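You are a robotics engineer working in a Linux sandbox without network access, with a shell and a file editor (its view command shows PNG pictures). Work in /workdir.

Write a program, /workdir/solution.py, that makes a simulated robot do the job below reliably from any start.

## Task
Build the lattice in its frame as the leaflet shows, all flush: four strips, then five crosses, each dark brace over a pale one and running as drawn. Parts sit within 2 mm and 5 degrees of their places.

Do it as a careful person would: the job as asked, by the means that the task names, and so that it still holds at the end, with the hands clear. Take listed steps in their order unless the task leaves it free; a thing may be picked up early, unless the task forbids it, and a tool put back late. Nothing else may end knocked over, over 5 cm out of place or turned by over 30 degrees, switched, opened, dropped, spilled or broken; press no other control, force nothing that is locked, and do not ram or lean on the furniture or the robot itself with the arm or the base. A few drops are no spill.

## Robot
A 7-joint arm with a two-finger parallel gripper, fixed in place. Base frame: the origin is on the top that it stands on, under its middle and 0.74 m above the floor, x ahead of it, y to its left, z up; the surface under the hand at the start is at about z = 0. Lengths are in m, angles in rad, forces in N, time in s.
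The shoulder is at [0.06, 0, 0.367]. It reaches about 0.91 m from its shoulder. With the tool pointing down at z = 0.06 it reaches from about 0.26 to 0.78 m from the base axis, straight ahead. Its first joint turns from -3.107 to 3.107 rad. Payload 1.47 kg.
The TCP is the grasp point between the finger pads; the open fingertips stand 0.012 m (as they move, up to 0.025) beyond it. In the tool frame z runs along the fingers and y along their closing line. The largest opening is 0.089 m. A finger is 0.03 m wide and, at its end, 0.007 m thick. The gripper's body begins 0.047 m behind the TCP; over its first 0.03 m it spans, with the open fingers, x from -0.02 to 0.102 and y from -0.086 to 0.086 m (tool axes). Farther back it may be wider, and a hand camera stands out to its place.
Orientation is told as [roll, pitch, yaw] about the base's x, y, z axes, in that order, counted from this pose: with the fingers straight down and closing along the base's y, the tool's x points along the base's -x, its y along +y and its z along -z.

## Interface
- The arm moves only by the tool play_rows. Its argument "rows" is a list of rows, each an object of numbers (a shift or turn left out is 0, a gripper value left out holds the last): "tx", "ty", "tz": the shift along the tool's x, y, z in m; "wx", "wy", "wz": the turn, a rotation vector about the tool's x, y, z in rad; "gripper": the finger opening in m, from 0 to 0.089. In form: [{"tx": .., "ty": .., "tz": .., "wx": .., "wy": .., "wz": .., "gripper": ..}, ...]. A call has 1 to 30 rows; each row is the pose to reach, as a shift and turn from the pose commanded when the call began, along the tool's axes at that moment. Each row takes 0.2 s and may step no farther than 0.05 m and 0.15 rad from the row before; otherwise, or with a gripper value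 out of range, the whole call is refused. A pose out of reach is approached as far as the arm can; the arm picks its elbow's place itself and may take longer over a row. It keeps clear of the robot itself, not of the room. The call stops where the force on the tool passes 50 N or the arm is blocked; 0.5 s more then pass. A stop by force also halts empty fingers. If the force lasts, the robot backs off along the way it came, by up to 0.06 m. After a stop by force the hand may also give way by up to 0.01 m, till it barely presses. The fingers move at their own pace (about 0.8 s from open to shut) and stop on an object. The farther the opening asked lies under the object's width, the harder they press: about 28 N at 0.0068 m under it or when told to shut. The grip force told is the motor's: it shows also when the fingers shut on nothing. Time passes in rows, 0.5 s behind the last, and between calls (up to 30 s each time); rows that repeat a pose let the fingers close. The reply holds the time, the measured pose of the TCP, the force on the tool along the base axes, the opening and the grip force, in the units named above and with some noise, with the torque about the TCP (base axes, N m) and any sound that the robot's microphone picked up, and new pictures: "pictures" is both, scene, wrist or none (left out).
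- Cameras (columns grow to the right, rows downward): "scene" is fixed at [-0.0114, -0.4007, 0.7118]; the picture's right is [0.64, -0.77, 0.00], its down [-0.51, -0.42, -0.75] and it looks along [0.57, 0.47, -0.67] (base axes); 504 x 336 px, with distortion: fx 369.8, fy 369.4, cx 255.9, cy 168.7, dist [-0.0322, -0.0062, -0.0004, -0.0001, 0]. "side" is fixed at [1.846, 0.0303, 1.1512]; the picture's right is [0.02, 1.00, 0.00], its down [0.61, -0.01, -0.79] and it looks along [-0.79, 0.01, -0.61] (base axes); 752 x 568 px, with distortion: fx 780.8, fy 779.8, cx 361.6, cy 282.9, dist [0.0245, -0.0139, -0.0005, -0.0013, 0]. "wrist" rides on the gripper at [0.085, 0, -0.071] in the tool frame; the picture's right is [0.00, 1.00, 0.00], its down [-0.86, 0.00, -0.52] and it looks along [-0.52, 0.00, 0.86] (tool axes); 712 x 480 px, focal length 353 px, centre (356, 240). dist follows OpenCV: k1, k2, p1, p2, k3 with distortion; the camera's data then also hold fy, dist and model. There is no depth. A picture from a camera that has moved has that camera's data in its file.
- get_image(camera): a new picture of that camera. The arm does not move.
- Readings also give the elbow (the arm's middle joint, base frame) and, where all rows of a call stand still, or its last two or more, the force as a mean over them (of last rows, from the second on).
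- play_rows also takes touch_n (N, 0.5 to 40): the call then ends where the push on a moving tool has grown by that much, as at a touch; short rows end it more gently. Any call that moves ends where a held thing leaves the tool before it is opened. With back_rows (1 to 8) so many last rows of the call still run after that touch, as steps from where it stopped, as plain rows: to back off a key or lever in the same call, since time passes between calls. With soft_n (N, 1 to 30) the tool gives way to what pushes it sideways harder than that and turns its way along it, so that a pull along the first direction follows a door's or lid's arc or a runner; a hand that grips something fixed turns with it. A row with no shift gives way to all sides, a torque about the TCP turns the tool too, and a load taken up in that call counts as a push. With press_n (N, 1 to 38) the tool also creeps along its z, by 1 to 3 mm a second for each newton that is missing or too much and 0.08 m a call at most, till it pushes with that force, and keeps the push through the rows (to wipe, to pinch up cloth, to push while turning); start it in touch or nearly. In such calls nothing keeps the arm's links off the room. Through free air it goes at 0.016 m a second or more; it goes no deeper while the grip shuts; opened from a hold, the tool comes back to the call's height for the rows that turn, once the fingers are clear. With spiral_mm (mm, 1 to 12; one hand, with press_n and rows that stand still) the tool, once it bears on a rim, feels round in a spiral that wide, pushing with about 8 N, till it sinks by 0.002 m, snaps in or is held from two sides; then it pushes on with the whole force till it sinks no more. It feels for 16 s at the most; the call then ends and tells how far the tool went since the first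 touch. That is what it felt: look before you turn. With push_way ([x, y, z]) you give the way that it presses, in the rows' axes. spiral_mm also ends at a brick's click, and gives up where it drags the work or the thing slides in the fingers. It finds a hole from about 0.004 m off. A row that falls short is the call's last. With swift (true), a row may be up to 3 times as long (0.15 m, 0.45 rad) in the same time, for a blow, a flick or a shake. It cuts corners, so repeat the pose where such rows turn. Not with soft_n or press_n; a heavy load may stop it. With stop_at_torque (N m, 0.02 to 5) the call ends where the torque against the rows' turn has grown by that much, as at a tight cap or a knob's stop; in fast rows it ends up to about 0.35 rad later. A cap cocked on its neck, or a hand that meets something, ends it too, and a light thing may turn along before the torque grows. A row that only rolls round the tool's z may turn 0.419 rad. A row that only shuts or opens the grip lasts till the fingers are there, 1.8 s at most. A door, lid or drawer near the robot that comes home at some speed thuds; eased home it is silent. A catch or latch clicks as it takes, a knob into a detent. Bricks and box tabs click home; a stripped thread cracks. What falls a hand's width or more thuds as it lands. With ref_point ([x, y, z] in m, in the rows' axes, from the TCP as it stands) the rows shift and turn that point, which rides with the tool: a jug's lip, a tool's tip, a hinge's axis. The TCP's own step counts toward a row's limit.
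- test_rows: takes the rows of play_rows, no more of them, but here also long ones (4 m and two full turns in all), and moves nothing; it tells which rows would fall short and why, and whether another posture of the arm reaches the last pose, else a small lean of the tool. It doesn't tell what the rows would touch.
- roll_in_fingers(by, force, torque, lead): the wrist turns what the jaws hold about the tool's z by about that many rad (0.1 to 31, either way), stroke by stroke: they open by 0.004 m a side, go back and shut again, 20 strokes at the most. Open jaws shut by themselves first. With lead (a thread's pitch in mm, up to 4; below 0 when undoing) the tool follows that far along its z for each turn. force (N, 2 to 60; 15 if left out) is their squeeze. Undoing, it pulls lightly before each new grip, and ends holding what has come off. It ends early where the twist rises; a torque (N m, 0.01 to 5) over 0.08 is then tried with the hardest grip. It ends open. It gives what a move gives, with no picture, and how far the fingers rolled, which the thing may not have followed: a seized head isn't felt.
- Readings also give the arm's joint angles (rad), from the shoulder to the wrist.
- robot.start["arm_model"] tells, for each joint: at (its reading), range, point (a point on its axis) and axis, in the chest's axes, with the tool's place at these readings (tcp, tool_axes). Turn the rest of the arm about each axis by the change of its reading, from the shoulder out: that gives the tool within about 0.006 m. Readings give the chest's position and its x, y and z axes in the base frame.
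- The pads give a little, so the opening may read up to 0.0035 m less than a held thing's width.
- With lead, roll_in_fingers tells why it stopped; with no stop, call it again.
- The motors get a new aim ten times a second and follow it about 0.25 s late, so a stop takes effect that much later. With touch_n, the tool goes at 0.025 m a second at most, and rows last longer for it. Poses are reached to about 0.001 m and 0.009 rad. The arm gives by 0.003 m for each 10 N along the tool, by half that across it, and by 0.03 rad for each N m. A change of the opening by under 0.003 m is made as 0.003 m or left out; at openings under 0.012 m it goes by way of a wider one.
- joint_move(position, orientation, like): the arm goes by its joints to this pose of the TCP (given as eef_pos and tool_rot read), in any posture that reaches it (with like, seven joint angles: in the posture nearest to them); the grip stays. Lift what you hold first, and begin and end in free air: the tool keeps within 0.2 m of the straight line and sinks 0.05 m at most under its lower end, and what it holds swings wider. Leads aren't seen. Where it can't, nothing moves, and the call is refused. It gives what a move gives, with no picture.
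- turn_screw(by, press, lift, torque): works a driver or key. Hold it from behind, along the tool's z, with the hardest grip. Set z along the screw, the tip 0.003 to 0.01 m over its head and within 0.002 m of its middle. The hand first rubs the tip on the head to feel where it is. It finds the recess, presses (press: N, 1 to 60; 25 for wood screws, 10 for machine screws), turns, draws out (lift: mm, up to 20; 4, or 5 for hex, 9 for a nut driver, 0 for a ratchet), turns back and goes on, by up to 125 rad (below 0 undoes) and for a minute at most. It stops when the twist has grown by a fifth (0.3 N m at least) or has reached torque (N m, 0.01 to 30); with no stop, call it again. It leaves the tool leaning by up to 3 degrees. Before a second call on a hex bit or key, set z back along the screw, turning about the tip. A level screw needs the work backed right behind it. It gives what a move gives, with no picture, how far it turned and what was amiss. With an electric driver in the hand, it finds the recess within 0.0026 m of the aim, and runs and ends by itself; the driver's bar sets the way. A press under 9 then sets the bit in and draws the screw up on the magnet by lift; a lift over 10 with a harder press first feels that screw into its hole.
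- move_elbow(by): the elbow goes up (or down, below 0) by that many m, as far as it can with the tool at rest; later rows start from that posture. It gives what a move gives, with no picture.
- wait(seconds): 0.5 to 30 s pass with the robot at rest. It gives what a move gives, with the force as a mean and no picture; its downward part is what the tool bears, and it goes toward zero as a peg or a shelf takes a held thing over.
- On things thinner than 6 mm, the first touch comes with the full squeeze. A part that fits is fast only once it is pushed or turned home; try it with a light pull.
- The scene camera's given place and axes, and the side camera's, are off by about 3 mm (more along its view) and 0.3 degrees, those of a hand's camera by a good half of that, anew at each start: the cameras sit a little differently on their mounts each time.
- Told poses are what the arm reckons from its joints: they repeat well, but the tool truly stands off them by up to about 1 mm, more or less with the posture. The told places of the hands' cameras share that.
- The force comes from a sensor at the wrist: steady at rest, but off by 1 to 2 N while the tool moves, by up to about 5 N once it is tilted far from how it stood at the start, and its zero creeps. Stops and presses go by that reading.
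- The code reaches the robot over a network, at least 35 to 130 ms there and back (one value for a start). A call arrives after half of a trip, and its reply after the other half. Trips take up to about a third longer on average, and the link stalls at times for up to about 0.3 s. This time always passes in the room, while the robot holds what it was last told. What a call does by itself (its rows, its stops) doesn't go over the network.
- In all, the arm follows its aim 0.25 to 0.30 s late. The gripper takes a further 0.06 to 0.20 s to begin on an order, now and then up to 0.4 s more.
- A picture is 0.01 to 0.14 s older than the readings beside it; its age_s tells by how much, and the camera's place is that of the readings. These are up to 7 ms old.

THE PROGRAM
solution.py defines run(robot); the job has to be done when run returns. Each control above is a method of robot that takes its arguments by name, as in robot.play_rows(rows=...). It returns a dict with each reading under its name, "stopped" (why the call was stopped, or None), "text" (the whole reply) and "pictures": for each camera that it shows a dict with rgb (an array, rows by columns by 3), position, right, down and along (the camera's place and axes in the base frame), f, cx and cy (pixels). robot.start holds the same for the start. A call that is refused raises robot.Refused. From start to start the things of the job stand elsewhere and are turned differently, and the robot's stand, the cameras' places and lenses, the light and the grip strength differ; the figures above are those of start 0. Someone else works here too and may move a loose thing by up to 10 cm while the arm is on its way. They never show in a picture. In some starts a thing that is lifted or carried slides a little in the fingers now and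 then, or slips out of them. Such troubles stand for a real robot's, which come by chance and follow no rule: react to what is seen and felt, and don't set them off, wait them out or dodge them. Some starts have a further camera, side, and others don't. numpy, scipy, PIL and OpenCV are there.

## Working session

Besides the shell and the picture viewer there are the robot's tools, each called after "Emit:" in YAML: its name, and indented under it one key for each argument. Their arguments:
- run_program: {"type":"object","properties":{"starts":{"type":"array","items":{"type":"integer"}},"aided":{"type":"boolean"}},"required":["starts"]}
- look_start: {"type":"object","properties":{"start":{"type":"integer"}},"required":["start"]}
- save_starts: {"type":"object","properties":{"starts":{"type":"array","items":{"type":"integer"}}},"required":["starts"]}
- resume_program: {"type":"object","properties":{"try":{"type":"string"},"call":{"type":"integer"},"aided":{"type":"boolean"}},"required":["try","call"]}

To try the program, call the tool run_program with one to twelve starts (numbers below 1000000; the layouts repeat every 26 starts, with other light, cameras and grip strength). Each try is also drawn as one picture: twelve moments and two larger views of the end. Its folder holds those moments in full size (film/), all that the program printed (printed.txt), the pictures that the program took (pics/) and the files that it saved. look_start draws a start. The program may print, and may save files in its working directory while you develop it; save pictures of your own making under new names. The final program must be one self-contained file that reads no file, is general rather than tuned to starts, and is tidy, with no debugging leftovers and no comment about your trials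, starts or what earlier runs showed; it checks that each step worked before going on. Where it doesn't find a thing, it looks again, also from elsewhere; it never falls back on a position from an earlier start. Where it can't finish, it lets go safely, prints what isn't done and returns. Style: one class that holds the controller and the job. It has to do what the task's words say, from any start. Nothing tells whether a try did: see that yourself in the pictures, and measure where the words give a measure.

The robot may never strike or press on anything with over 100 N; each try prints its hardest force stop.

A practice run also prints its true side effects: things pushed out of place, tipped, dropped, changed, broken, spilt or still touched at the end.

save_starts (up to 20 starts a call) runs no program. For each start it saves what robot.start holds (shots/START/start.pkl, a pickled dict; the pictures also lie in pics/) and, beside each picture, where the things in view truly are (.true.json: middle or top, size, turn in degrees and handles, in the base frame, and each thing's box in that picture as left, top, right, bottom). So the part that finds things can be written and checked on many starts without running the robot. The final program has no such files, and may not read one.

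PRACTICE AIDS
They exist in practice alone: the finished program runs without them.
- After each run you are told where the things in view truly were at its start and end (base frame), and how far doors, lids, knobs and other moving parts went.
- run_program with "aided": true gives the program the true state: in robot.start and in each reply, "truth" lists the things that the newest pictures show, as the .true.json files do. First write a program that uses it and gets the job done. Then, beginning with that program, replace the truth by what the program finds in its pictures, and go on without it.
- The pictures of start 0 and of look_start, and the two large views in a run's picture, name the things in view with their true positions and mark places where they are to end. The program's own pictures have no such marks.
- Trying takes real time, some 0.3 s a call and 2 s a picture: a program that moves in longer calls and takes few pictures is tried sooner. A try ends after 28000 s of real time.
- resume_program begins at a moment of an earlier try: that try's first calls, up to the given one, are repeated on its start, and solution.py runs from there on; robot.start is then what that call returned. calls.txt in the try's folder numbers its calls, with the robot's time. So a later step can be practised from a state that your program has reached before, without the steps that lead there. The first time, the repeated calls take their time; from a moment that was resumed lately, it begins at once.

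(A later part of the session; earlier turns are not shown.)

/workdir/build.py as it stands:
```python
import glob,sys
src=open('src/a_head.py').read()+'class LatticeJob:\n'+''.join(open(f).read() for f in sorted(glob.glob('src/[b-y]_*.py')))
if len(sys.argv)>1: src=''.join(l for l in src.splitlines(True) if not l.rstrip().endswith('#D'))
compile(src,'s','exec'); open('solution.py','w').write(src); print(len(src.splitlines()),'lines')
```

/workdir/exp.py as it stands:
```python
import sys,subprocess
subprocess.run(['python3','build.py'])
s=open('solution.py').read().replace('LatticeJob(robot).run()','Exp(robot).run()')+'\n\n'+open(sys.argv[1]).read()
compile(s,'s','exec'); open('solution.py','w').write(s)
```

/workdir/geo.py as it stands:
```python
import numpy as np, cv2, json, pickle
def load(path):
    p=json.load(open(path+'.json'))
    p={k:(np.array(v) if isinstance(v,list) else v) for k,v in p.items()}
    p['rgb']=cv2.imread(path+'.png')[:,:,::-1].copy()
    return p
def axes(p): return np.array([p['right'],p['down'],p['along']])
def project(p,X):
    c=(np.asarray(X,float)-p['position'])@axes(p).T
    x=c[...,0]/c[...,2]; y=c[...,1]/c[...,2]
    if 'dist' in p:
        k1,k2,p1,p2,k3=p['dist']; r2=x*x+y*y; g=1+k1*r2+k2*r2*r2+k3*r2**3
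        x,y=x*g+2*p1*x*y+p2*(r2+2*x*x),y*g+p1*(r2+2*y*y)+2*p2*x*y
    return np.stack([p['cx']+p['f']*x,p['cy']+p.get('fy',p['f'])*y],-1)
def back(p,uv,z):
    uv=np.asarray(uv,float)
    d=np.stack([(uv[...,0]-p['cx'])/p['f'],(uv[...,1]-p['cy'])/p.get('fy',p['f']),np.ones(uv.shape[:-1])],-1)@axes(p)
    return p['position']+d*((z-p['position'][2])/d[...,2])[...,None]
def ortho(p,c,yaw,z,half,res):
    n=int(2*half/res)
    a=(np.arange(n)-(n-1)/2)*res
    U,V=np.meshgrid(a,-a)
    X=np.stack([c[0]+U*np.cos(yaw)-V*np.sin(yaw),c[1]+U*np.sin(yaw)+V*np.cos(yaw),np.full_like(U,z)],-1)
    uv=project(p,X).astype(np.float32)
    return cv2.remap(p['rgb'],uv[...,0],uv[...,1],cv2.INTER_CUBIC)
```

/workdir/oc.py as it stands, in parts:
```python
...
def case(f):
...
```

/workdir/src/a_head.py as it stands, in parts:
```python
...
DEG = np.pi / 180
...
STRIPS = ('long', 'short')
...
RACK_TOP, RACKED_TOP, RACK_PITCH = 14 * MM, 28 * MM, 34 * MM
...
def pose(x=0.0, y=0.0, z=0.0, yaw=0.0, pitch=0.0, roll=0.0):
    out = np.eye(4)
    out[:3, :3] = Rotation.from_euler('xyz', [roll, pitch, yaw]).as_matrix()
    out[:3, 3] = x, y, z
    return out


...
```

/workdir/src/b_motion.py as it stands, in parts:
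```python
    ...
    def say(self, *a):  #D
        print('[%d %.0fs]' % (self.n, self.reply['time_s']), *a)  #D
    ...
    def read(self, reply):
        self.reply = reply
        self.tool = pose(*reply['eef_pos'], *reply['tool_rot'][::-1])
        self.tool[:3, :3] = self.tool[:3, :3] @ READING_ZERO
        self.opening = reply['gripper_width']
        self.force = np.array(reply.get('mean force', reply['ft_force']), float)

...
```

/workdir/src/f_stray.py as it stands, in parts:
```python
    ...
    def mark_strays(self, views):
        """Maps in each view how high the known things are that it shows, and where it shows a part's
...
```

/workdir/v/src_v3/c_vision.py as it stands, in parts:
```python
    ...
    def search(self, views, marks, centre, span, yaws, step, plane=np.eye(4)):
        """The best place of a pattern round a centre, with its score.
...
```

```bash
cd /workdir; grep -n "rack\|part " runs/026_start25/log.txt | cut -c1-200 | head -40; grep -n -A12 "slipped" runs/026_start14/log.txt | cut -c1-200
```

```text
3:rack strips 1.46 [ 0.53 -0.36] -34.5
5:rack braces 1.74 [0.26 0.13] -217.5
13:[28 59s] part long score 0.93 share 0.96 fit [-2.3   0.23  0.08 -2.8 ] grow 0.06
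32:[58 116s] part long score 1.12 share 0.98 fit [-2.44 -0.48 -0.08 -3.51] grow -0.05
51:[86 170s] part short score 1.21 share 1.00 fit [-2.18 -0.57  0.   -2.8 ] grow 0.09
71:[119 235s] part short score 1.22 share 1.00 fit [-2.06 -0.38  0.01 -2.8 ] grow 0.12
91:[150 296s] part pale score 1.07 share 1.00 fit [ -0.28  -0.63   0.02 -12.02] grow 0.23
109:[176 342s] part pale score 1.15 share 1.00 fit [  0.2   -0.66  -0.01 -11.96] grow 0.13
126:[203 394s] part pale score 1.06 share 1.00 fit [  0.61  -0.88  -0.01 -11.45] grow 0.08
143:[231 447s] part pale score 0.98 share 1.00 fit [  1.12  -1.05  -0.04 -11.45] grow 0.99
161:[261 502s] part pale score 0.73 share 1.00 fit [  1.14  -0.18   0.02 -10.58] grow 0.17
179:[289 556s] part dark score 0.86 share 0.88 fit [ 0.19  2.07 -0.13 -7.76] grow 0.48
192:[313 602s] part dark score 0.68 share 0.89 fit [  0.44   3.27  -0.13 -10.21] grow 0.32
208:[337 646s] part dark score 1.08 share 0.82 fit [  0.56   3.65  -0.14 -14.24] grow 0.31
223:[364 693s] part dark score 1.26 share 0.88 fit [  1.32   4.47  -0.09 -13.1 ] grow 0.17
240:rack braces 0.99 [0.25 0.14] -217.5
256:[422 813s] part dark score 1.30 share 1.00 fit [-0.05  0.45  0.01 -0.29] grow 0.08
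231:Trouble with a dark brace: it slipped out of the fingers.
232-rack braces 1.72 [0.68 0.23] 36.0
233-[393 718s]    truly [656. 254.  24.] 159.0 0 [0.014, 0.034]
234-   stray dark [656.32 254.55  24.  ] [ -0.05  -2.35 158.45] scores [11.07 11.05 10.03 10.08] share 0.84 before -11.76
235-[393 718s]    standing share 0.94 [656.34 254.38  33.85] ends -0.0
236-[393 718s] GRASP dark faces lean 0 q7 0.8 margin 0.058 tilt 0
237-[396 726s] part dark score 1.29 share 0.95 fit [-0.22  0.04 -0.1  -1.65] grow 0.08
238-[399 731s] grip 0.006 26.9 err [ 0.06 -0.4   0.14 -0.01 -4.   -2.75]
239-[403 739s] frame share 0.88 [ 0.07  0.43  0.26 -2.36  1.67 -0.16]
240-[403 739s]    TRUE [0.45 0.64 0.36] 0 [0.087, 0.107]
241-[403 739s] held share 0.70 [-0.2   0.63 -0.26  0.    0.44  0.61] grow -0.02 w 0.006
242-[405 742s]    settled 0 [ 0.05 -0.07] [ 0.06 -0.2   0.21]
243-[406 744s]    [-1.95 -3.  ] [-1.74  0.05 -3.03] [-0.07  2.85] F [ 0.21 -0.04  0.02]
```

View /workdir/runs/026_start25/film.png

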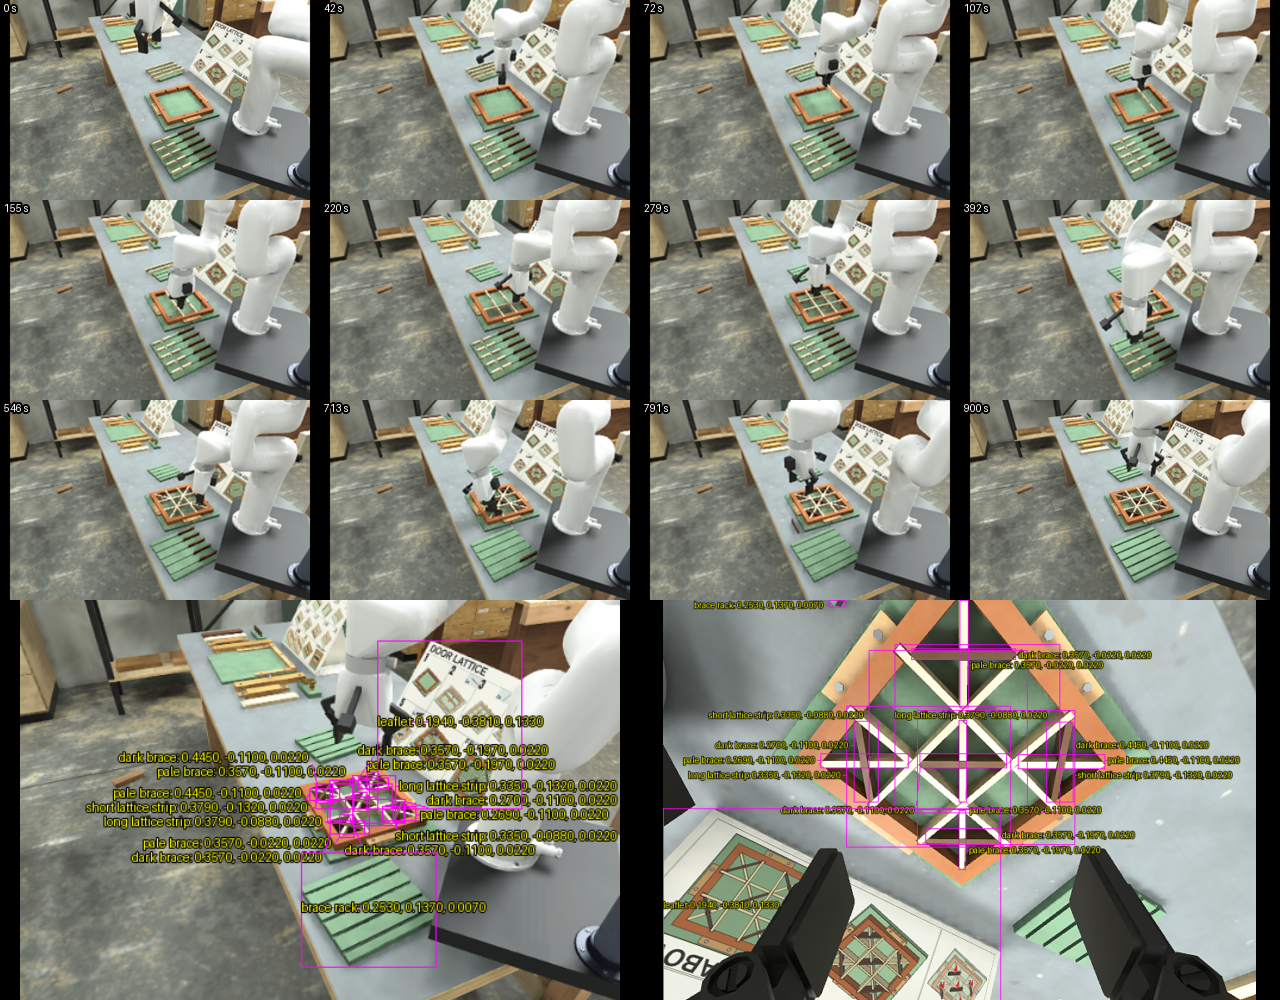

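```bash
cd /workdir; cat x/drop.py; ls runs/026_start25 | head -20; cat > x/shift.py <<'E'
class Exp(LatticeJob):
    """Practice: pretends that a rack stood elsewhere when it was last seen."""
    def pick(self, kind, goal):
        if not hasattr(self, 'rr'):
            self.rr = np.random.default_rng(int(abs(self.robot.start['eef_pos'][1]) * 1e5) + 1)
        if self.rr.random() < 0.35:
            name = 'strips' if kind in STRIPS else 'braces'
            d, a, yaw = self.rr.uniform(0.02, 0.1), self.rr.uniform(0, 2 * np.pi), self.rr.uniform(-25, 25) * DEG * (self.rr.random() < .6)
            if self.rr.random() < 0.25:
                self.racks[name] = self.racks[name] @ pose(y=RACK_PITCH * self.rr.choice([-1, 1]) + 0.002)
                self.say('SHIFT by pitch', name)
            else:
                self.racks[name] = pose(d * np.cos(a), d * np.sin(a)) @ self.racks[name] @ pose(yaw=yaw)
                self.say('SHIFT', name, round(d * 1e3), round(a / DEG), round(yaw / DEG))
        super().pick(kind, goal)
E
python3 exp.py x/shift.py
```

```text
class Exp(LatticeJob):
    P=0.35
    def build(self):
        if not hasattr(self,'rng'): self.rng=np.random.default_rng(int(abs(self.frame[0,3]*1e7+self.frame[1,3]*1e6))+SEED)
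        self.will=self.rng.random()<self.P
        return super().build()
    def follow(self,poses,grip=None,**o):
        if self.held is not None and getattr(self,'will',False) and len(poses)>6 and not o and self.aim[2,3]>0.09:
            self.will=False; k=self.rng.integers(0,min(len(poses),24))
            ps=poses[:k+3]
            rows=[dict(zip(('tx','ty','tz','wx','wy','wz'),map(float,offset(self.aim,p)))) for p in ps]
            rows[k]['gripper']=0.089 if self.by_ends else 0.012
            self.say('PRACTICE DROP row',k,'of',len(poses))
            held,self.held=self.held,None
            self.command(self.robot.play_rows,ps[-1],rows=rows); self.stray=carry(self.tool,held[:3,3])
            raise RuntimeError('practice drop')
        return super().follow(poses,grip,**o)
SEED=0
calls.txt
case399.pkl
case418.pkl
d028_part.jpg
d035_held.jpg
d058_part.jpg
d065_held.jpg
d086_part.jpg
d094_held.jpg
d119_part.jpg
d127_held.jpg
d150_part.jpg
d158_held.jpg
d176_part.jpg
d185_held.jpg
d203_part.jpg
d212_held.jpg
d231_part.jpg
d240_held.jpg
d261_part.jpg
1398 lines
```

Emit:
run_program:
  starts: [18,23,24,2]
  aided: true

```text
start 18: the program ran to its end; ended at 962 s after 514 calls; force stops 0; side effects: none; picture: runs/027_start18/film.png
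truly, at the start (base frame, m): long lattice strip middle [0.302, -0.032, 0.018], turned 142.0 degrees; long lattice strip middle [0.282, -0.059, 0.018], turned 142.0 degrees; short lattice strip middle [0.261, -0.086, 0.018], turned 142.0 degrees; short lattice strip middle [0.24, -0.113, 0.018], turned 142.0 degrees; pale brace middle [0.624, 0.225, 0.018], turned 139.0 degrees; pale brace middle [0.646, 0.25, 0.018], turned 139.0 degrees; pale brace middle [0.669, 0.276, 0.018], turned 139.0 degrees; pale brace middle [0.691, 0.302, 0.018], turned 139.0 degrees; pale brace middle [0.714, 0.327, 0.018], turned 139.0 degrees; dark brace middle [0.541, 0.297, 0.018], turned 139.0 degrees; dark brace middle [0.564, 0.323, 0.018], turned 139.0 degrees; dark brace middle [0.586, 0.348, 0.018], turned 139.0 degrees; dark brace middle [0.608, 0.374, 0.018], turned 139.0 degrees; dark brace middle [0.631, 0.4, 0.018], turned 139.0 degrees; strip rack middle [0.271, -0.073, 0.007], turned 52.0 degrees; leaflet middle [0.284, 0.337, 0.133], turned 49.0 degrees
truly, at the end (base frame, m): long lattice strip middle [0.47, 0.124, 0.022], turned -135.0 degrees; long lattice strip middle [0.514, 0.081, 0.022], turned -135.0 degrees; short lattice strip middle [0.513, 0.124, 0.022], turned 135.0 degrees; short lattice strip middle [0.47, 0.08, 0.022], turned 135.0 degrees; pale brace middle [0.492, 0.014, 0.022], turned -90.0 degrees; pale brace middle [0.404, 0.102, 0.022], turned -180.0 degrees; pale brace middle [0.492, 0.102, 0.022], turned -180.0 degrees; pale brace middle [0.579, 0.102, 0.022], turned 0.0 degrees; pale brace middle [0.492, 0.19, 0.022], turned 90.0 degrees; dark brace middle [0.492, 0.014, 0.022], turned -180.0 degrees; dark brace middle [0.404, 0.103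, 0.022], turned -90.0 degrees; dark brace middle [0.491, 0.103, 0.022], turned -90.0 degrees; dark brace middle [0.579, 0.102, 0.022], turned -90.0 degrees; dark brace middle [0.492, 0.19, 0.022], turned 180.0 degrees; strip rack middle [0.271, -0.072, 0.007], turned 52.0 degrees; brace rack middle [0.627, 0.312, 0.007], turned 49.0 degrees
Trouble with a pale brace: it is not where it should be.
Trouble with a pale brace: it slipped out of the fingers.
Trouble with a pale brace: it is not where it should be.
Trouble with a dark brace: it is not where it should be.
The lattice is built.

start 23: the program ran to its end; ended at 3471 s after 1598 calls; force stops 3, the hardest at 50 N; side effects: none; picture: runs/027_start23/film.png
truly, at the start (base frame, m): long lattice strip middle [0.333, -0.065, 0.018], turned 135.0 degrees; long lattice strip middle [0.31, -0.089, 0.018], turned 135.0 degrees; short lattice strip middle [0.286, -0.113, 0.018], turned 135.0 degrees; short lattice strip middle [0.262, -0.137, 0.018], turned 135.0 degrees; pale brace middle [0.679, 0.185, 0.018], turned 142.0 degrees; pale brace middle [0.7, 0.211, 0.018], turned 142.0 degrees; pale brace middle [0.721, 0.238, 0.018], turned 142.0 degrees; pale brace middle [0.742, 0.265, 0.018], turned 142.0 degrees; pale brace middle [0.763, 0.292, 0.018], turned 142.0 degrees; dark brace middle [0.593, 0.252, 0.018], turned 142.0 degrees; dark brace middle [0.614, 0.279, 0.018], turned 142.0 degrees; dark brace middle [0.635, 0.306, 0.018], turned 142.0 degrees; dark brace middle [0.656, 0.333, 0.018], turned 142.0 degrees; dark brace middle [0.677, 0.359, 0.018], turned 142.0 degrees; leaflet middle [0.323, 0.317, 0.133], turned 49.0 degrees; strip rack middle [0.298, -0.101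, 0.007], turned 45.0 degrees
truly, at the end (base frame, m): long lattice strip middle [0.47, 0.125, 0.022], turned -135.0 degrees; long lattice strip middle [0.543, -0.068, 0.01], turned -135.0 degrees; short lattice strip middle [0.479, 0.079, 0.035], turned 143.0 degrees; short lattice strip middle [0.521, 0.08, 0.022], turned -131.0 degrees; pale brace middle [0.679, 0.185, 0.018], turned 142.0 degrees; pale brace middle [0.7, 0.211, 0.018], turned 142.0 degrees; pale brace middle [0.721, 0.238, 0.018], turned 142.0 degrees; pale brace middle [0.742, 0.265, 0.018], turned 142.0 degrees; pale brace middle [0.763, 0.292, 0.018], turned 142.0 degrees; dark brace middle [0.593, 0.252, 0.018], turned 142.0 degrees; dark brace middle [0.614, 0.279, 0.018], turned 142.0 degrees; dark brace middle [0.635, 0.306, 0.018], turned 142.0 degrees; dark brace middle [0.656, 0.333, 0.018], turned 142.0 degrees; dark brace middle [0.677, 0.359, 0.018], turned 142.0 degrees; strip rack middle [0.298, -0.1, 0.007], turned 45.0 degrees; brace rack middle [0.678, 0.272, 0.007], turned 52.0 degrees
 short strip: it hangs too low in the fingers.
Trouble with a short strip: it hangs too low in the fingers.
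Trouble with a short strip: it hangs too low in the fingers.
Trouble with a short strip: it hangs too low in the fingers.
Trouble with a short strip: it hangs too low in the fingers.
Trouble with a short strip: it hangs too low in the fingers.
Trouble with a short strip: it hangs too low in the fingers.
Stopped: a short strip could not be set in. Not done: short strip, pale brace, pale brace, pale brace, pale brace, pale brace, dark brace, dark brace, dark brace, dark brace, dark brace.

start 24: the program ran to its end; ended at 4486 s after 2194 calls; force stops 8, the hardest at 50 N; side effects: none; picture: runs/027_start24/film.png
truly, at the start (base frame, m): long lattice strip middle [0.665, -0.162, 0.018], turned -167.0 degrees; long lattice strip middle [0.673, -0.195, 0.018], turned -167.0 degrees; short lattice strip middle [0.681, -0.228, 0.018], turned -167.0 degrees; short lattice strip middle [0.689, -0.262, 0.018], turned -167.0 degrees; pale brace middle [0.386, 0.165, 0.018], turned -162.0 degrees; pale brace middle [0.375, 0.197, 0.018], turned -162.0 degrees; pale brace middle [0.365, 0.23, 0.018], turned -162.0 degrees; pale brace middle [0.355, 0.262, 0.018], turned -162.0 degrees; pale brace middle [0.344, 0.294, 0.018], turned -162.0 degrees; dark brace middle [0.281, 0.131, 0.018], turned -162.0 degrees; dark brace middle [0.271, 0.164, 0.018], turned -162.0 degrees; dark brace middle [0.26, 0.196, 0.018], turned -162.0 degrees; dark brace middle [0.25, 0.228, 0.018], turned -162.0 degrees; dark brace middle [0.239, 0.261, 0.018], turned -162.0 degrees; leaflet middle [0.352, -0.252, 0.133], turned 136.0 degrees; strip rack middle [0.677, -0.212, 0.007], turned 103.0 degrees
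truly, at the end (base frame, m): long lattice strip middle [0.477, 0.01, 0.022], turned 135.0 degrees; long lattice strip middle [0.548, 0.206, 0.01], turned 135.0 degrees; short lattice strip middle [0.681, -0.228, 0.018], turned -167.0 degrees; short lattice strip middle [0.522, 0.062, 0.022], turned 139.0 degrees; pale brace middle [0.386, 0.165, 0.018], turned -162.0 degrees; pale brace middle [0.375, 0.197, 0.018], turned -162.0 degrees; pale brace middle [0.365, 0.23, 0.018], turned -162.0 degrees; pale brace middle [0.355, 0.262, 0.018], turned -162.0 degrees; pale brace middle [0.344, 0.294, 0.018], turned -162.0 degrees; dark brace middle [0.281, 0.131, 0.018], turned -162.0 degrees; dark brace middle [0.271, 0.164, 0.018], turned -162.0 degrees; dark brace middle [0.26, 0.196, 0.018], turned -162.0 degrees; dark brace middle [0.25, 0.228, 0.018], turned -162.0 degrees; dark brace middle [0.239, 0.261, 0.018], turned -162.0 degrees; brace rack middle [0.313, 0.213, 0.007], turned 108.0 degrees
ble with a short strip: it stands on the rim.
Trouble with a short strip: it stands on the rim.
Trouble with a short strip: it stands on the rim.
Trouble with a short strip: it stands on the rim.
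Trouble with a short strip: it stands on the rim.
Trouble with a short strip: it slipped out of the fingers.
Trouble with a short strip: it stands on the rim.
Trouble with a short strip: it is not flush.
Stopped: a short strip could not be set in. Not done: short strip, short strip, pale brace, pale brace, pale brace, pale brace, pale brace, dark brace, dark brace, dark brace, dark brace, dark brace.

start 2: the program ran to its end; ended at 952 s after 448 calls; force stops 0; side effects: none; picture: runs/027_start2/film.png
truly, at the start (base frame, m): long lattice strip middle [0.369, -0.126, 0.018], turned 122.0 degrees; long lattice strip middle [0.34, -0.144, 0.018], turned 122.0 degrees; short lattice strip middle [0.311, -0.162, 0.018], turned 122.0 degrees; short lattice strip middle [0.282, -0.179, 0.018], turned 122.0 degrees; pale brace middle [0.679, 0.134, 0.018], turned 128.0 degrees; pale brace middle [0.706, 0.155, 0.018], turned 128.0 degrees; pale brace middle [0.733, 0.176, 0.018], turned 128.0 degrees; pale brace middle [0.76, 0.197, 0.018], turned 128.0 degrees; pale brace middle [0.786, 0.218, 0.018], turned 128.0 degrees; dark brace middle [0.611, 0.22, 0.018], turned 128.0 degrees; dark brace middle [0.638, 0.241, 0.018], turned 128.0 degrees; dark brace middle [0.665, 0.262, 0.018], turned 128.0 degrees; dark brace middle [0.692, 0.283, 0.018], turned 128.0 degrees; dark brace middle [0.718, 0.304, 0.018], turned 128.0 degrees; strip rack middle [0.326, -0.153, 0.007], turned 32.0 degrees
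truly, at the end (base frame, m): long lattice strip middle [0.47, 0.125, 0.022], turned -135.0 degrees; long lattice strip middle [0.513, 0.081, 0.022], turned -135.0 degrees; short lattice strip middle [0.513, 0.125, 0.022], turned 135.0 degrees; short lattice strip middle [0.469, 0.081, 0.022], turned 135.0 degrees; pale brace middle [0.491, 0.015, 0.022], turned -90.0 degrees; pale brace middle [0.404, 0.102, 0.022], turned -180.0 degrees; pale brace middle [0.492, 0.103, 0.022], turned -180.0 degrees; pale brace middle [0.579, 0.103, 0.022], turned -180.0 degrees; pale brace middle [0.786, 0.218, 0.018], turned 128.0 degrees; dark brace middle [0.612, 0.22, 0.018], turned 128.0 degrees; dark brace middle [0.638, 0.241, 0.018], turned 128.0 degrees; dark brace middle [0.665, 0.262, 0.018], turned 128.0 degrees; dark brace middle [0.692, 0.283, 0.018], turned 128.0 degrees; dark brace middle [0.719, 0.304, 0.018], turned 128.0 degrees; brace rack middle [0.699, 0.219, 0.007], turned 38.0 degrees
y.
Trouble with a pale brace: the arm was stopped on its way.
Trouble with a pale brace: the arm was stopped on its way.
Trouble with a pale brace: the arm was stopped on its way.
Trouble with a pale brace: the arm was stopped on its way.
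Trouble with a pale brace: the arm was stopped on its way.
Trouble with a pale brace: the arm was stopped on its way.
Trouble with a pale brace: the arm was stopped on its way.
Trouble with a pale brace: the arm was stopped on its way.
Stopped: a pale brace could not be set in. Not done: pale brace, dark brace, dark brace, dark brace, dark brace, dark brace.
```

```bash
cd /workdir; for s in 23 24; do echo == $s; grep -n "SHIFT\|^rack\|GRASP\|Trouble\|part \|stray\|truly" runs/027_start$s/log.txt | cut -c1-170 | head -24; done; echo == 2; grep -n "SHIFT\|^rack\|UNTANGLE\|Trouble" runs/027_start2/log.txt | head -14 | cut -c1-200; grep -n -B12 -A8 -m1 "UNTANGLE" runs/027_start2/log.txt | cut -c1-200
```

```text
== 23
3:rack strips 1.65 [ 0.3 -0.1] -135.0
5:rack braces 1.72 [0.68 0.27] 52.5
11:[25 56s] GRASP long faces lean 0 q7 0.5 margin 0.064 tilt 0
12:[27 60s] part long score 1.23 share 0.98 fit [-0.16 -0.04  0.05  4.47] grow -0.20
30:[63 127s] SHIFT strips 58 221 -4
31:[63 127s] GRASP long faces lean 0 q7 0.3 margin 0.030 tilt 0
32:[65 131s] part long score 0.54 share 0.83 fit [-0.58 -9.99  0.01 80.28] grow -0.01
49:[92 186s] SHIFT by pitch strips
50:[92 186s] GRASP short faces lean 0 q7 0.3 margin 0.026 tilt 0
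51:[94 190s] part short score 0.23 share 0.08 fit [  0.68   9.93  -0.01 -41.29] grow 0.17
52:Trouble with a short strip: it is not where it should be.
55:rack strips 1.55 [ 0.32 -0.08] -134.8
56:[106 216s]    truly [517.  84.  22.] -135.0 0 [0.012, 0.032]
57:   stray short [313.08 -90.49  17.95] [ -0.48   0.11 135.18] scores [16.08 16.06 15.97 15.95] share 0.97 before -0.49
59:[106 216s] GRASP short faces lean 0 q7 0.4 margin 0.051 tilt 0
61:[110 226s] part short score 1.02 share 0.96 fit [-11.62  -0.19   0.02   1.04] grow 0.21
67:Trouble with a short strip: it stands on the rim.
71:[135 278s]    truly [517.  84.  22.] -135.0 0 [0.012, 0.032]
72:   stray short [545.24 -67.2   10.56] [179.63  -0.18  45.06] scores [18.18 18.15 17.86 17.83] share 1.00 before -15.22
81:[156 329s]    truly [517.  84.  22.] -135.0 0 [0.012, 0.032]
82:   stray short [545.24 -75.7    3.02] [-90.     0.01  45.95] scores [34.23 34.21 32.84 32.78] share 1.00 before -22.67
95:[185 396s]    truly [517.  84.  22.] -135.0 0 [0.012, 0.032]
96:   stray short [519.21 -55.73   8.81] [-0.69 -0.37 45.05] scores [15.17 15.17 14.93 14.96] share 0.99 before -12.30
98:[185 396s] GRASP short faces lean 0 q7 -0.9 margin 0.156 tilt 0
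== 24
3:rack strips 1.51 [ 0.67 -0.21] -256.5
5:rack braces 1.73 [0.31 0.21] -252.0
11:[25 48s] SHIFT strips 79 26 10
12:[25 48s] GRASP long faces lean 0 q7 -0.6 margin 0.014 tilt 0
13:[27 51s] part long score 0.28 share 0.13 fit [  5.26  -4.14  -0.03 -25.02] grow 0.14
14:Trouble with a long strip: it is not where it should be.
15:rack strips 1.92 [ 0.68 -0.21] -76.6
16:[36 70s]    truly [ 665. -162.   18.] -167.0 0 [0.008, 0.028]
17:   stray long [ 666.   -161.27   18.94] [ 0.3  -0.04 13.38] scores [13.25 13.22 13.1  13.09] share 0.98 before -0.60
19:rack strips 1.94 [ 0.68 -0.21] -76.6
20:[45 86s]    truly [ 665. -162.   18.] -167.0 0 [0.008, 0.028]
21:   stray long [ 665.63 -161.33   18.99] [ 0.16  0.09 13.41] scores [14.   13.98 13.82 13.81] share 0.97 before -0.61
23:[45 86s] GRASP long faces lean 0 q7 -0.5 margin 0.065 tilt 0
24:[47 91s] part long score 1.24 share 0.98 fit [ 0.16 -0.17 -0.02 -0.19] grow -0.06
41:[83 154s] SHIFT strips 79 302 1
42:[83 154s] GRASP long faces lean 6 q7 -0.6 margin 0.008 tilt 0
43:[85 157s] part long score 0.85 share 0.68 fit [ -8.38   6.25  -0.   -18.91] grow 0.00
53:Trouble with a long strip: its end does not meet the wall.
57:[113 210s]    truly [ 673. -195.   18.] -167.0 0 [0.008, 0.028]
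58:   stray long [533.77 219.15   9.95] [179.96  -0.34 135.12] scores [17.53 17.52 17.01 17.01] share 0.95 before -16.23
65:[132 254s]    truly [ 673. -195.   18.] -167.0 0 [0.008, 0.028]
66:   stray long [548.77 213.46   3.03] [-90.07   0.11 135.33] scores [31.55 31.51 30.09 30.05] share 0.96 before -25.37
76:   stray long [528.98 187.45   9.07] [  0.02  -0.23 134.76] scores [15.09 15.04 15.03 15.01] share 0.95 before -9.99
78:[157 315s] GRASP long faces lean 0 q7 1.1 margin 0.131 tilt 0
== 2
3:rack strips 1.7 [ 0.33 -0.15] -148.5
5:rack braces 1.67 [0.7  0.22] 38.2
11:[25 49s] SHIFT strips 27 310 -10
14:Trouble with a long strip: it is not where it should be.
17:rack strips 1.89 [ 0.33 -0.15] -148.6
95:[154 295s] SHIFT by pitch braces
98:Trouble with a pale brace: it is not where it should be.
99:rack braces 1.64 [0.7  0.22] 38.2
171:[270 504s] SHIFT braces 24 320 -4
174:Trouble with a pale brace: it is not where it should be.
176:rack braces 1.7 [0.7  0.22] 39.1
182:[293 547s] UNTANGLE [-0.024, 1.031, 0.099, 0.372, -0.086, 1.74, -2.082]
184:Trouble with a pale brace: the arm was stopped on its way.
186:[297 558s] UNTANGLE [-0.056, 1.028, 0.031, 0.379, -0.028, 1.737, -1.861]
170-[269 503s]   touch -0.1 F [-1.56 -0.11  6.95]
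171-[270 504s] SHIFT braces 24 320 -4
172-[270 504s] GRASP pale ends lean 21 q7 -0.4 margin 0.006 tilt 0
173-[272 507s] part pale score 0.61 share 0.48 fit [-13.16  -2.55   0.01  76.45] grow 0.00
174-Trouble with a pale brace: it is not where it should be.
175-[277 520s] stop None [-0.2  0.2 -0.8] [737.3 134.4 200.1] ['out of reach, approached as far as the arm can']
176-rack braces 1.7 [0.7  0.22] 39.1
177-[283 530s]    truly [786. 218.  18.] 128.0 0 [0.008, 0.028]
178-   stray pale [872.46  34.56  33.29] [-159.91   -0.73   32.78] scores [17.58 17.58 17.25 17.24] share 1.00 before -8.79
179-[292 545s]    truly [786. 218.  18.] 128.0 0 [0.008, 0.028]
180-   stray pale [952.44 -67.54  40.83] [68.16  0.27 58.52] scores [29.48 28.98 29.04 29.31] share 0.94 before -10.11
181-[293 547s] stop None [ 0.2 -0.2 -0.8] [739.   -3.7 359.7] ['out of reach, approached as far as the arm can']
182:[293 547s] UNTANGLE [-0.024, 1.031, 0.099, 0.372, -0.086, 1.74, -2.082]
183-[296 557s] stop None [-0.3  0.3 -0.8] [738.3 -32.9 359. ] ['out of reach, approached as far as the arm can']
184-Trouble with a pale brace: the arm was stopped on its way.
185-[297 558s] stop None [-0.1  0.1 -0.7] [738.4 -33.4 359.2] ['out of reach, approached as far as the arm can']
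186-[297 558s] UNTANGLE [-0.056, 1.028, 0.031, 0.379, -0.028, 1.737, -1.861]
187-[300 567s] stop None [-0.3  0.2 -0.5] [738.6 -33.4 360.5] ['out of reach, approached as far as the arm can']
188-Trouble with a pale brace: the arm was stopped on its way.
189-[301 568s] stop None [-0.4  0.2 -0.5] [738.1 -33.  359.5] ['out of reach, approached as far as the arm can']
190-[301 568s] UNTANGLE [-0.058, 1.031, 0.038, 0.372, -0.03, 1.74, -1.859]
```

```bash
cd /workdir; cat oc.py; echo ------; cat oa.py; echo ------; cat off.py; ls runs/027_start2/ | tr '\n' ' ' | cut -c1-600; ls runs/027_start2/pics | head -12; ls runs/*/case*.pkl | wc -l; nproc
```

```text
"""offline: stray cases"""
from off import *
import pickle
def case(f):
    c=pickle.load(open(f,'rb')); j=new(); j.random=np.random.default_rng(0)
    for k,v in c['state'].items(): setattr(j,k,v)
    j.views=[dict(v,rgb=v['rgb'].astype(np.float32),features={}) for v in c['views']]
    j.first_views=[]
    j.kind=c['kind']; j.c=c
    j.true=[t for t in c['truth'] if not any(k == j.kind and np.linalg.norm(carry(top, [0, 0, -.01]) - t['centre']) < .006 for k, top, _ in j.blocks())]
    j.reply={'time_s':0}; j.n=0
    return j
def paint(j,state,out,k=2,R=130):
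    ims=[]
    P=pose(*state[:3],*state[:2:-1]); h=HALF_LENGTH[j.kind]
    for v in j.views:
        im=np.clip(v['rgb'][:,:,::-1],0,255).astype(np.uint8)
        ft=v['features']['stray '+material_of(j.kind)]; ft=cv2.cvtColor(((ft+1)*127).astype(np.uint8),cv2.COLOR_GRAY2BGR)
        row=[]
        for im in (im,ft):
            im=cv2.resize(im,None,fx=k,fy=k,interpolation=cv2.INTER_CUBIC)
            C=grid([-h,h],[-.003,.003],[-.01,.01]); q=(j.project(v,carry(P,C))+.5)*k-.5
            if im is not ft:
              for a in range(8):
                for b in range(a):
                    if (C[a]!=C[b]).sum()==1: cv2.line(im,tuple(np.round(q[a]*16).astype(int)),tuple(np.round(q[b]*16).astype(int)),(0,0,255) if C[a][2]>0 and C[b][2]>0 else (255,0,0),1,cv2.LINE_AA,4)
            cx,cy=np.round(q.mean(0)).astype(int); im=cv2.copyMakeBorder(im,R*k,R*k,R*k,R*k,cv2.BORDER_CONSTANT)
            cx=np.clip(cx,0,712*k); cy=np.clip(cy,0,480*k)
            row.append(im[cy:cy+2*R*k,cx:cx+2*R*k])
        ims.append(np.vstack(row))
    cv2.imwrite(out,np.hstack(ims))
if __name__=='__main__':
    for i,f in enumerate(sys.argv[1:]):
        j=case(f); j.first_views=[dict(v) for v in j.views[:1]]
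        j.first_views[0]['features']={'ground':np.zeros((480,712),np.float32),'stray wood':-np.ones((480,712),np.float32),'stray dark':-np.ones((480,712),np.float32)}
        t0=time.time(); p=j.find_stray(j.views,j.kind,j.c['centre'],.15)
        print(f,'%.1fs'%(time.time()-t0),p is not None,[(np.array(t['centre'])*1e3,t['yaw'],t['tilt'],t['foot_top_z']) for t in j.true])
        paint(j,j.found,'v/case%d.png'%i,*((2,110) if j.kind in STRIPS else (4,55)))
------
"""offline: all stray cases, errors"""
from oc import *
import io,contextlib
from multiprocessing import Pool
def one(f):
    j=case(f); j.first_views=[dict(v) for v in j.views[:1]]
    j.first_views[0]['features']={'ground':np.zeros((480,712),np.float32),'stray wood':-np.ones((480,712),np.float32),'stray dark':-np.ones((480,712),np.float32)}
    if not j.true: return None
    t=min(j.true,key=lambda t:np.linalg.norm(np.array(t['centre'])-j.c['centre']))
    if np.linalg.norm((np.array(t['centre'])-j.c['centre'])[:2])>.12: return None
    with contextlib.redirect_stdout(io.StringIO()) as o: p=j.find_stray(j.views,j.kind,j.c['centre'],.15)
    if p is None: return (f,j.kind,t['tilt'],None,o.getvalue())
    e=(carry(p,[0,0,-.01])-t['centre'])*1e3
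    return f,j.kind,t['tilt'],np.r_[e,np.degrees(np.arccos(p[2,2]))-t['tilt']],np.round(t['centre'],3)
if __name__=='__main__':
    fs=sorted(glob.glob('runs/*/case*.pkl'))
    fs=[f for f in fs if not('023_start13' in f and int(f[-7:-4])>650) and not('023_start2/' in f and 600<int(f[-7:-4]))]
    if len(sys.argv)>1: fs=[f for f in fs if any(a in f for a in sys.argv[1:])]
    R=[r for r in Pool(2).map(one,fs) if r]
    for k in HALF_LENGTH:
        for name,sel in (('up',lambda t:t<20),('lying',lambda t:t>=20)):
            E=np.array([r[3] for r in R if r[1]==k and r[3] is not None and sel(r[2]) and abs(r[3][3])<60])
            if len(E): print(k,name,len(E),'mean',E.mean(0),'sd',E.std(0))
    for r in R:
        if r[3] is None or abs(r[3][:3]).max()>2.3 or abs(r[3][3])>8: print(r)
------
import glob,sys,time,json,os
import numpy as np, cv2
from geo import load
from mont import mont
np.set_printoptions(precision=2,suppress=True,linewidth=200)
src=open('src/a_head.py').read()+'class LatticeJob:\n'+''.join(open(f).read() for f in sorted(glob.glob('src/[b-y]_*.py')))
exec(compile(src,'job','exec'))
CAM=np.eye(4); a=np.arctan2(.5165,.8562); CAM[:3,:3]=np.array([[0,1,0],[-np.cos(a),0,-np.sin(a)],[-np.sin(a),0,np.cos(a)]]).T; CAM[:3,3]=.085,0,-.071
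def new():
    j=LatticeJob.__new__(LatticeJob); j.tip=FINGER_TIP; j.done=[]; j.racks={}; j.taken=set(); j.leaflet=None; j.held=None; j.mount=np.eye(4); j.gain=np.ones(3,np.float32); j.tool=np.eye(4); return j
def view(j,f,w=.0888):
    p=load(f[:-4] if f.endswith('png') else f)
    if 'wrist' in f:
        C=np.eye(4); C[:3,:3]=np.array([p['right'],p['down'],p['along']]).T; C[:3,3]=p['position']; j.tool=C@np.linalg.inv(CAM); return j.make_view(p,w)
    return j.make_view(p)
def truth(s):
    th={}
    for f in glob.glob(f'shots/{s}/pics/*.true.json'):
        for t in json.load(open(f))['things']: th[(t['name'],tuple(t['centre']))]=t
    return list(th.values())
def draw(j,k=1):
    views,tr,gaps,x=j.dbg; out=[]; i=0
    for v,(p,hit,n,_) in zip(views,tr):
        im=np.clip(v['rgb'][:,:,::-1],0,255).astype(np.uint8).copy(); im[v['free']==0]=im[v['free']==0]//2+np.uint8([60,0,0])
        im=cv2.resize(im,None,fx=k,fy=k,interpolation=cv2.INTER_CUBIC)
        for h in hit:
            cv2.circle(im,tuple(np.round((h+.5)*k-.5).astype(int)),1,(255,0,0) if abs(gaps[i])<.8 else (0,0,255),-1); i+=1
        out.append(im)
    return out
calls.txt case038.pkl case166.pkl case283.pkl case292.pkl d027_part.jpg d042_part.jpg d049_held.jpg d069_part.jpg d077_held.jpg d098_part.jpg d106_held.jpg d127_part.jpg d135_held.jpg d156_part.jpg d169_part.jpg d177_held.jpg d196_part.jpg d203_held.jpg d221_part.jpg d228_held.jpg d247_part.jpg d254_held.jpg d272_part.jpg film film.png log.txt pics printed.txt solution.py 
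000_scene.json
000_scene.png
000_side.json
000_side.png
000_wrist.json
000_wrist.png
005_wrist.json
005_wrist.png
007_wrist.json
007_wrist.png
010_wrist.json
010_wrist.png
368
2
```

```bash
cd /workdir; python3 - <<'E'
import glob,re,numpy as np,collections
d=collections.defaultdict(list)
for f in sorted(glob.glob('runs/02[3-6]_*/log.txt')):
    L=open(f).read().splitlines()
    for i,l in enumerate(L):
        m=re.search(r'part (\w+) score ([\d.]+) share ([\d.]+) fit \[(.*?)\]',l)
        if m:
            stray=any('standing share' in x for x in L[max(0,i-3):i])
            d[m[1],stray].append([float(m[2]),float(m[3])]+list(map(float,m[4].split())))
for k,v in sorted(d.items()):
    v=np.array(v); print(k,len(v),'score min %.2f share min %.2f'%(v[:,0].min(),v[:,1].min()),'absmax',abs(v[:,2:]).max(0),'p95',np.percentile(abs(v[:,2:]),95,axis=0).round(1))
E
```

```text
('dark', False) 71 score min 0.64 share min 0.71 absmax [ 6.29  4.47  0.21 18.06] p95 [ 2.4  2.3  0.2 14.5]
('dark', True) 15 score min 0.78 share min 0.82 absmax [0.53 0.53 0.15 2.44] p95 [0.4 0.5 0.2 2. ]
('long', False) 31 score min 0.92 share min 0.96 absmax [ 2.44  1.66  0.35 16.81] p95 [ 2.3  1.3  0.3 13.1]
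('long', True) 9 score min 1.19 share min 0.96 absmax [0.45 0.42 0.2  0.7 ] p95 [0.4 0.4 0.2 0.7]
('pale', False) 75 score min 0.61 share min 0.93 absmax [ 1.77  2.01  0.16 15.97] p95 [ 1.3  1.8  0.1 12.8]
('pale', True) 14 score min 0.83 share min 0.90 absmax [0.24 0.66 0.15 1.64] p95 [0.2 0.5 0.1 1.3]
('short', False) 30 score min 0.72 share min 1.00 absmax [ 2.66  2.02  0.25 10.62] p95 [2.4 1.5 0.2 8.9]
('short', True) 8 score min 1.08 share min 1.00 absmax [1.38 0.31 0.2  0.5 ] p95 [1.1 0.3 0.2 0.5]
```

```bash
cd /workdir; python3 - <<'E'
from oc import *
j=case('runs/027_start2/case283.pkl')
j.mark_strays(j.views)
ims=[np.clip(v['rgb'][:,:,::-1],0,255).astype(np.uint8) for v in j.views]
fs=sorted(glob.glob('runs/027_start2/pics/0*_wrist.png'))[1:5]
ims+=[cv2.imread(f) for f in fs]
ims=[cv2.resize(i,None,fx=.55,fy=.55,interpolation=cv2.INTER_AREA) for i in ims]
cv2.imwrite('v/a.png',np.vstack([np.hstack(ims[:4]),np.hstack(ims[4:])]))
E
```

```text
(no output)
```

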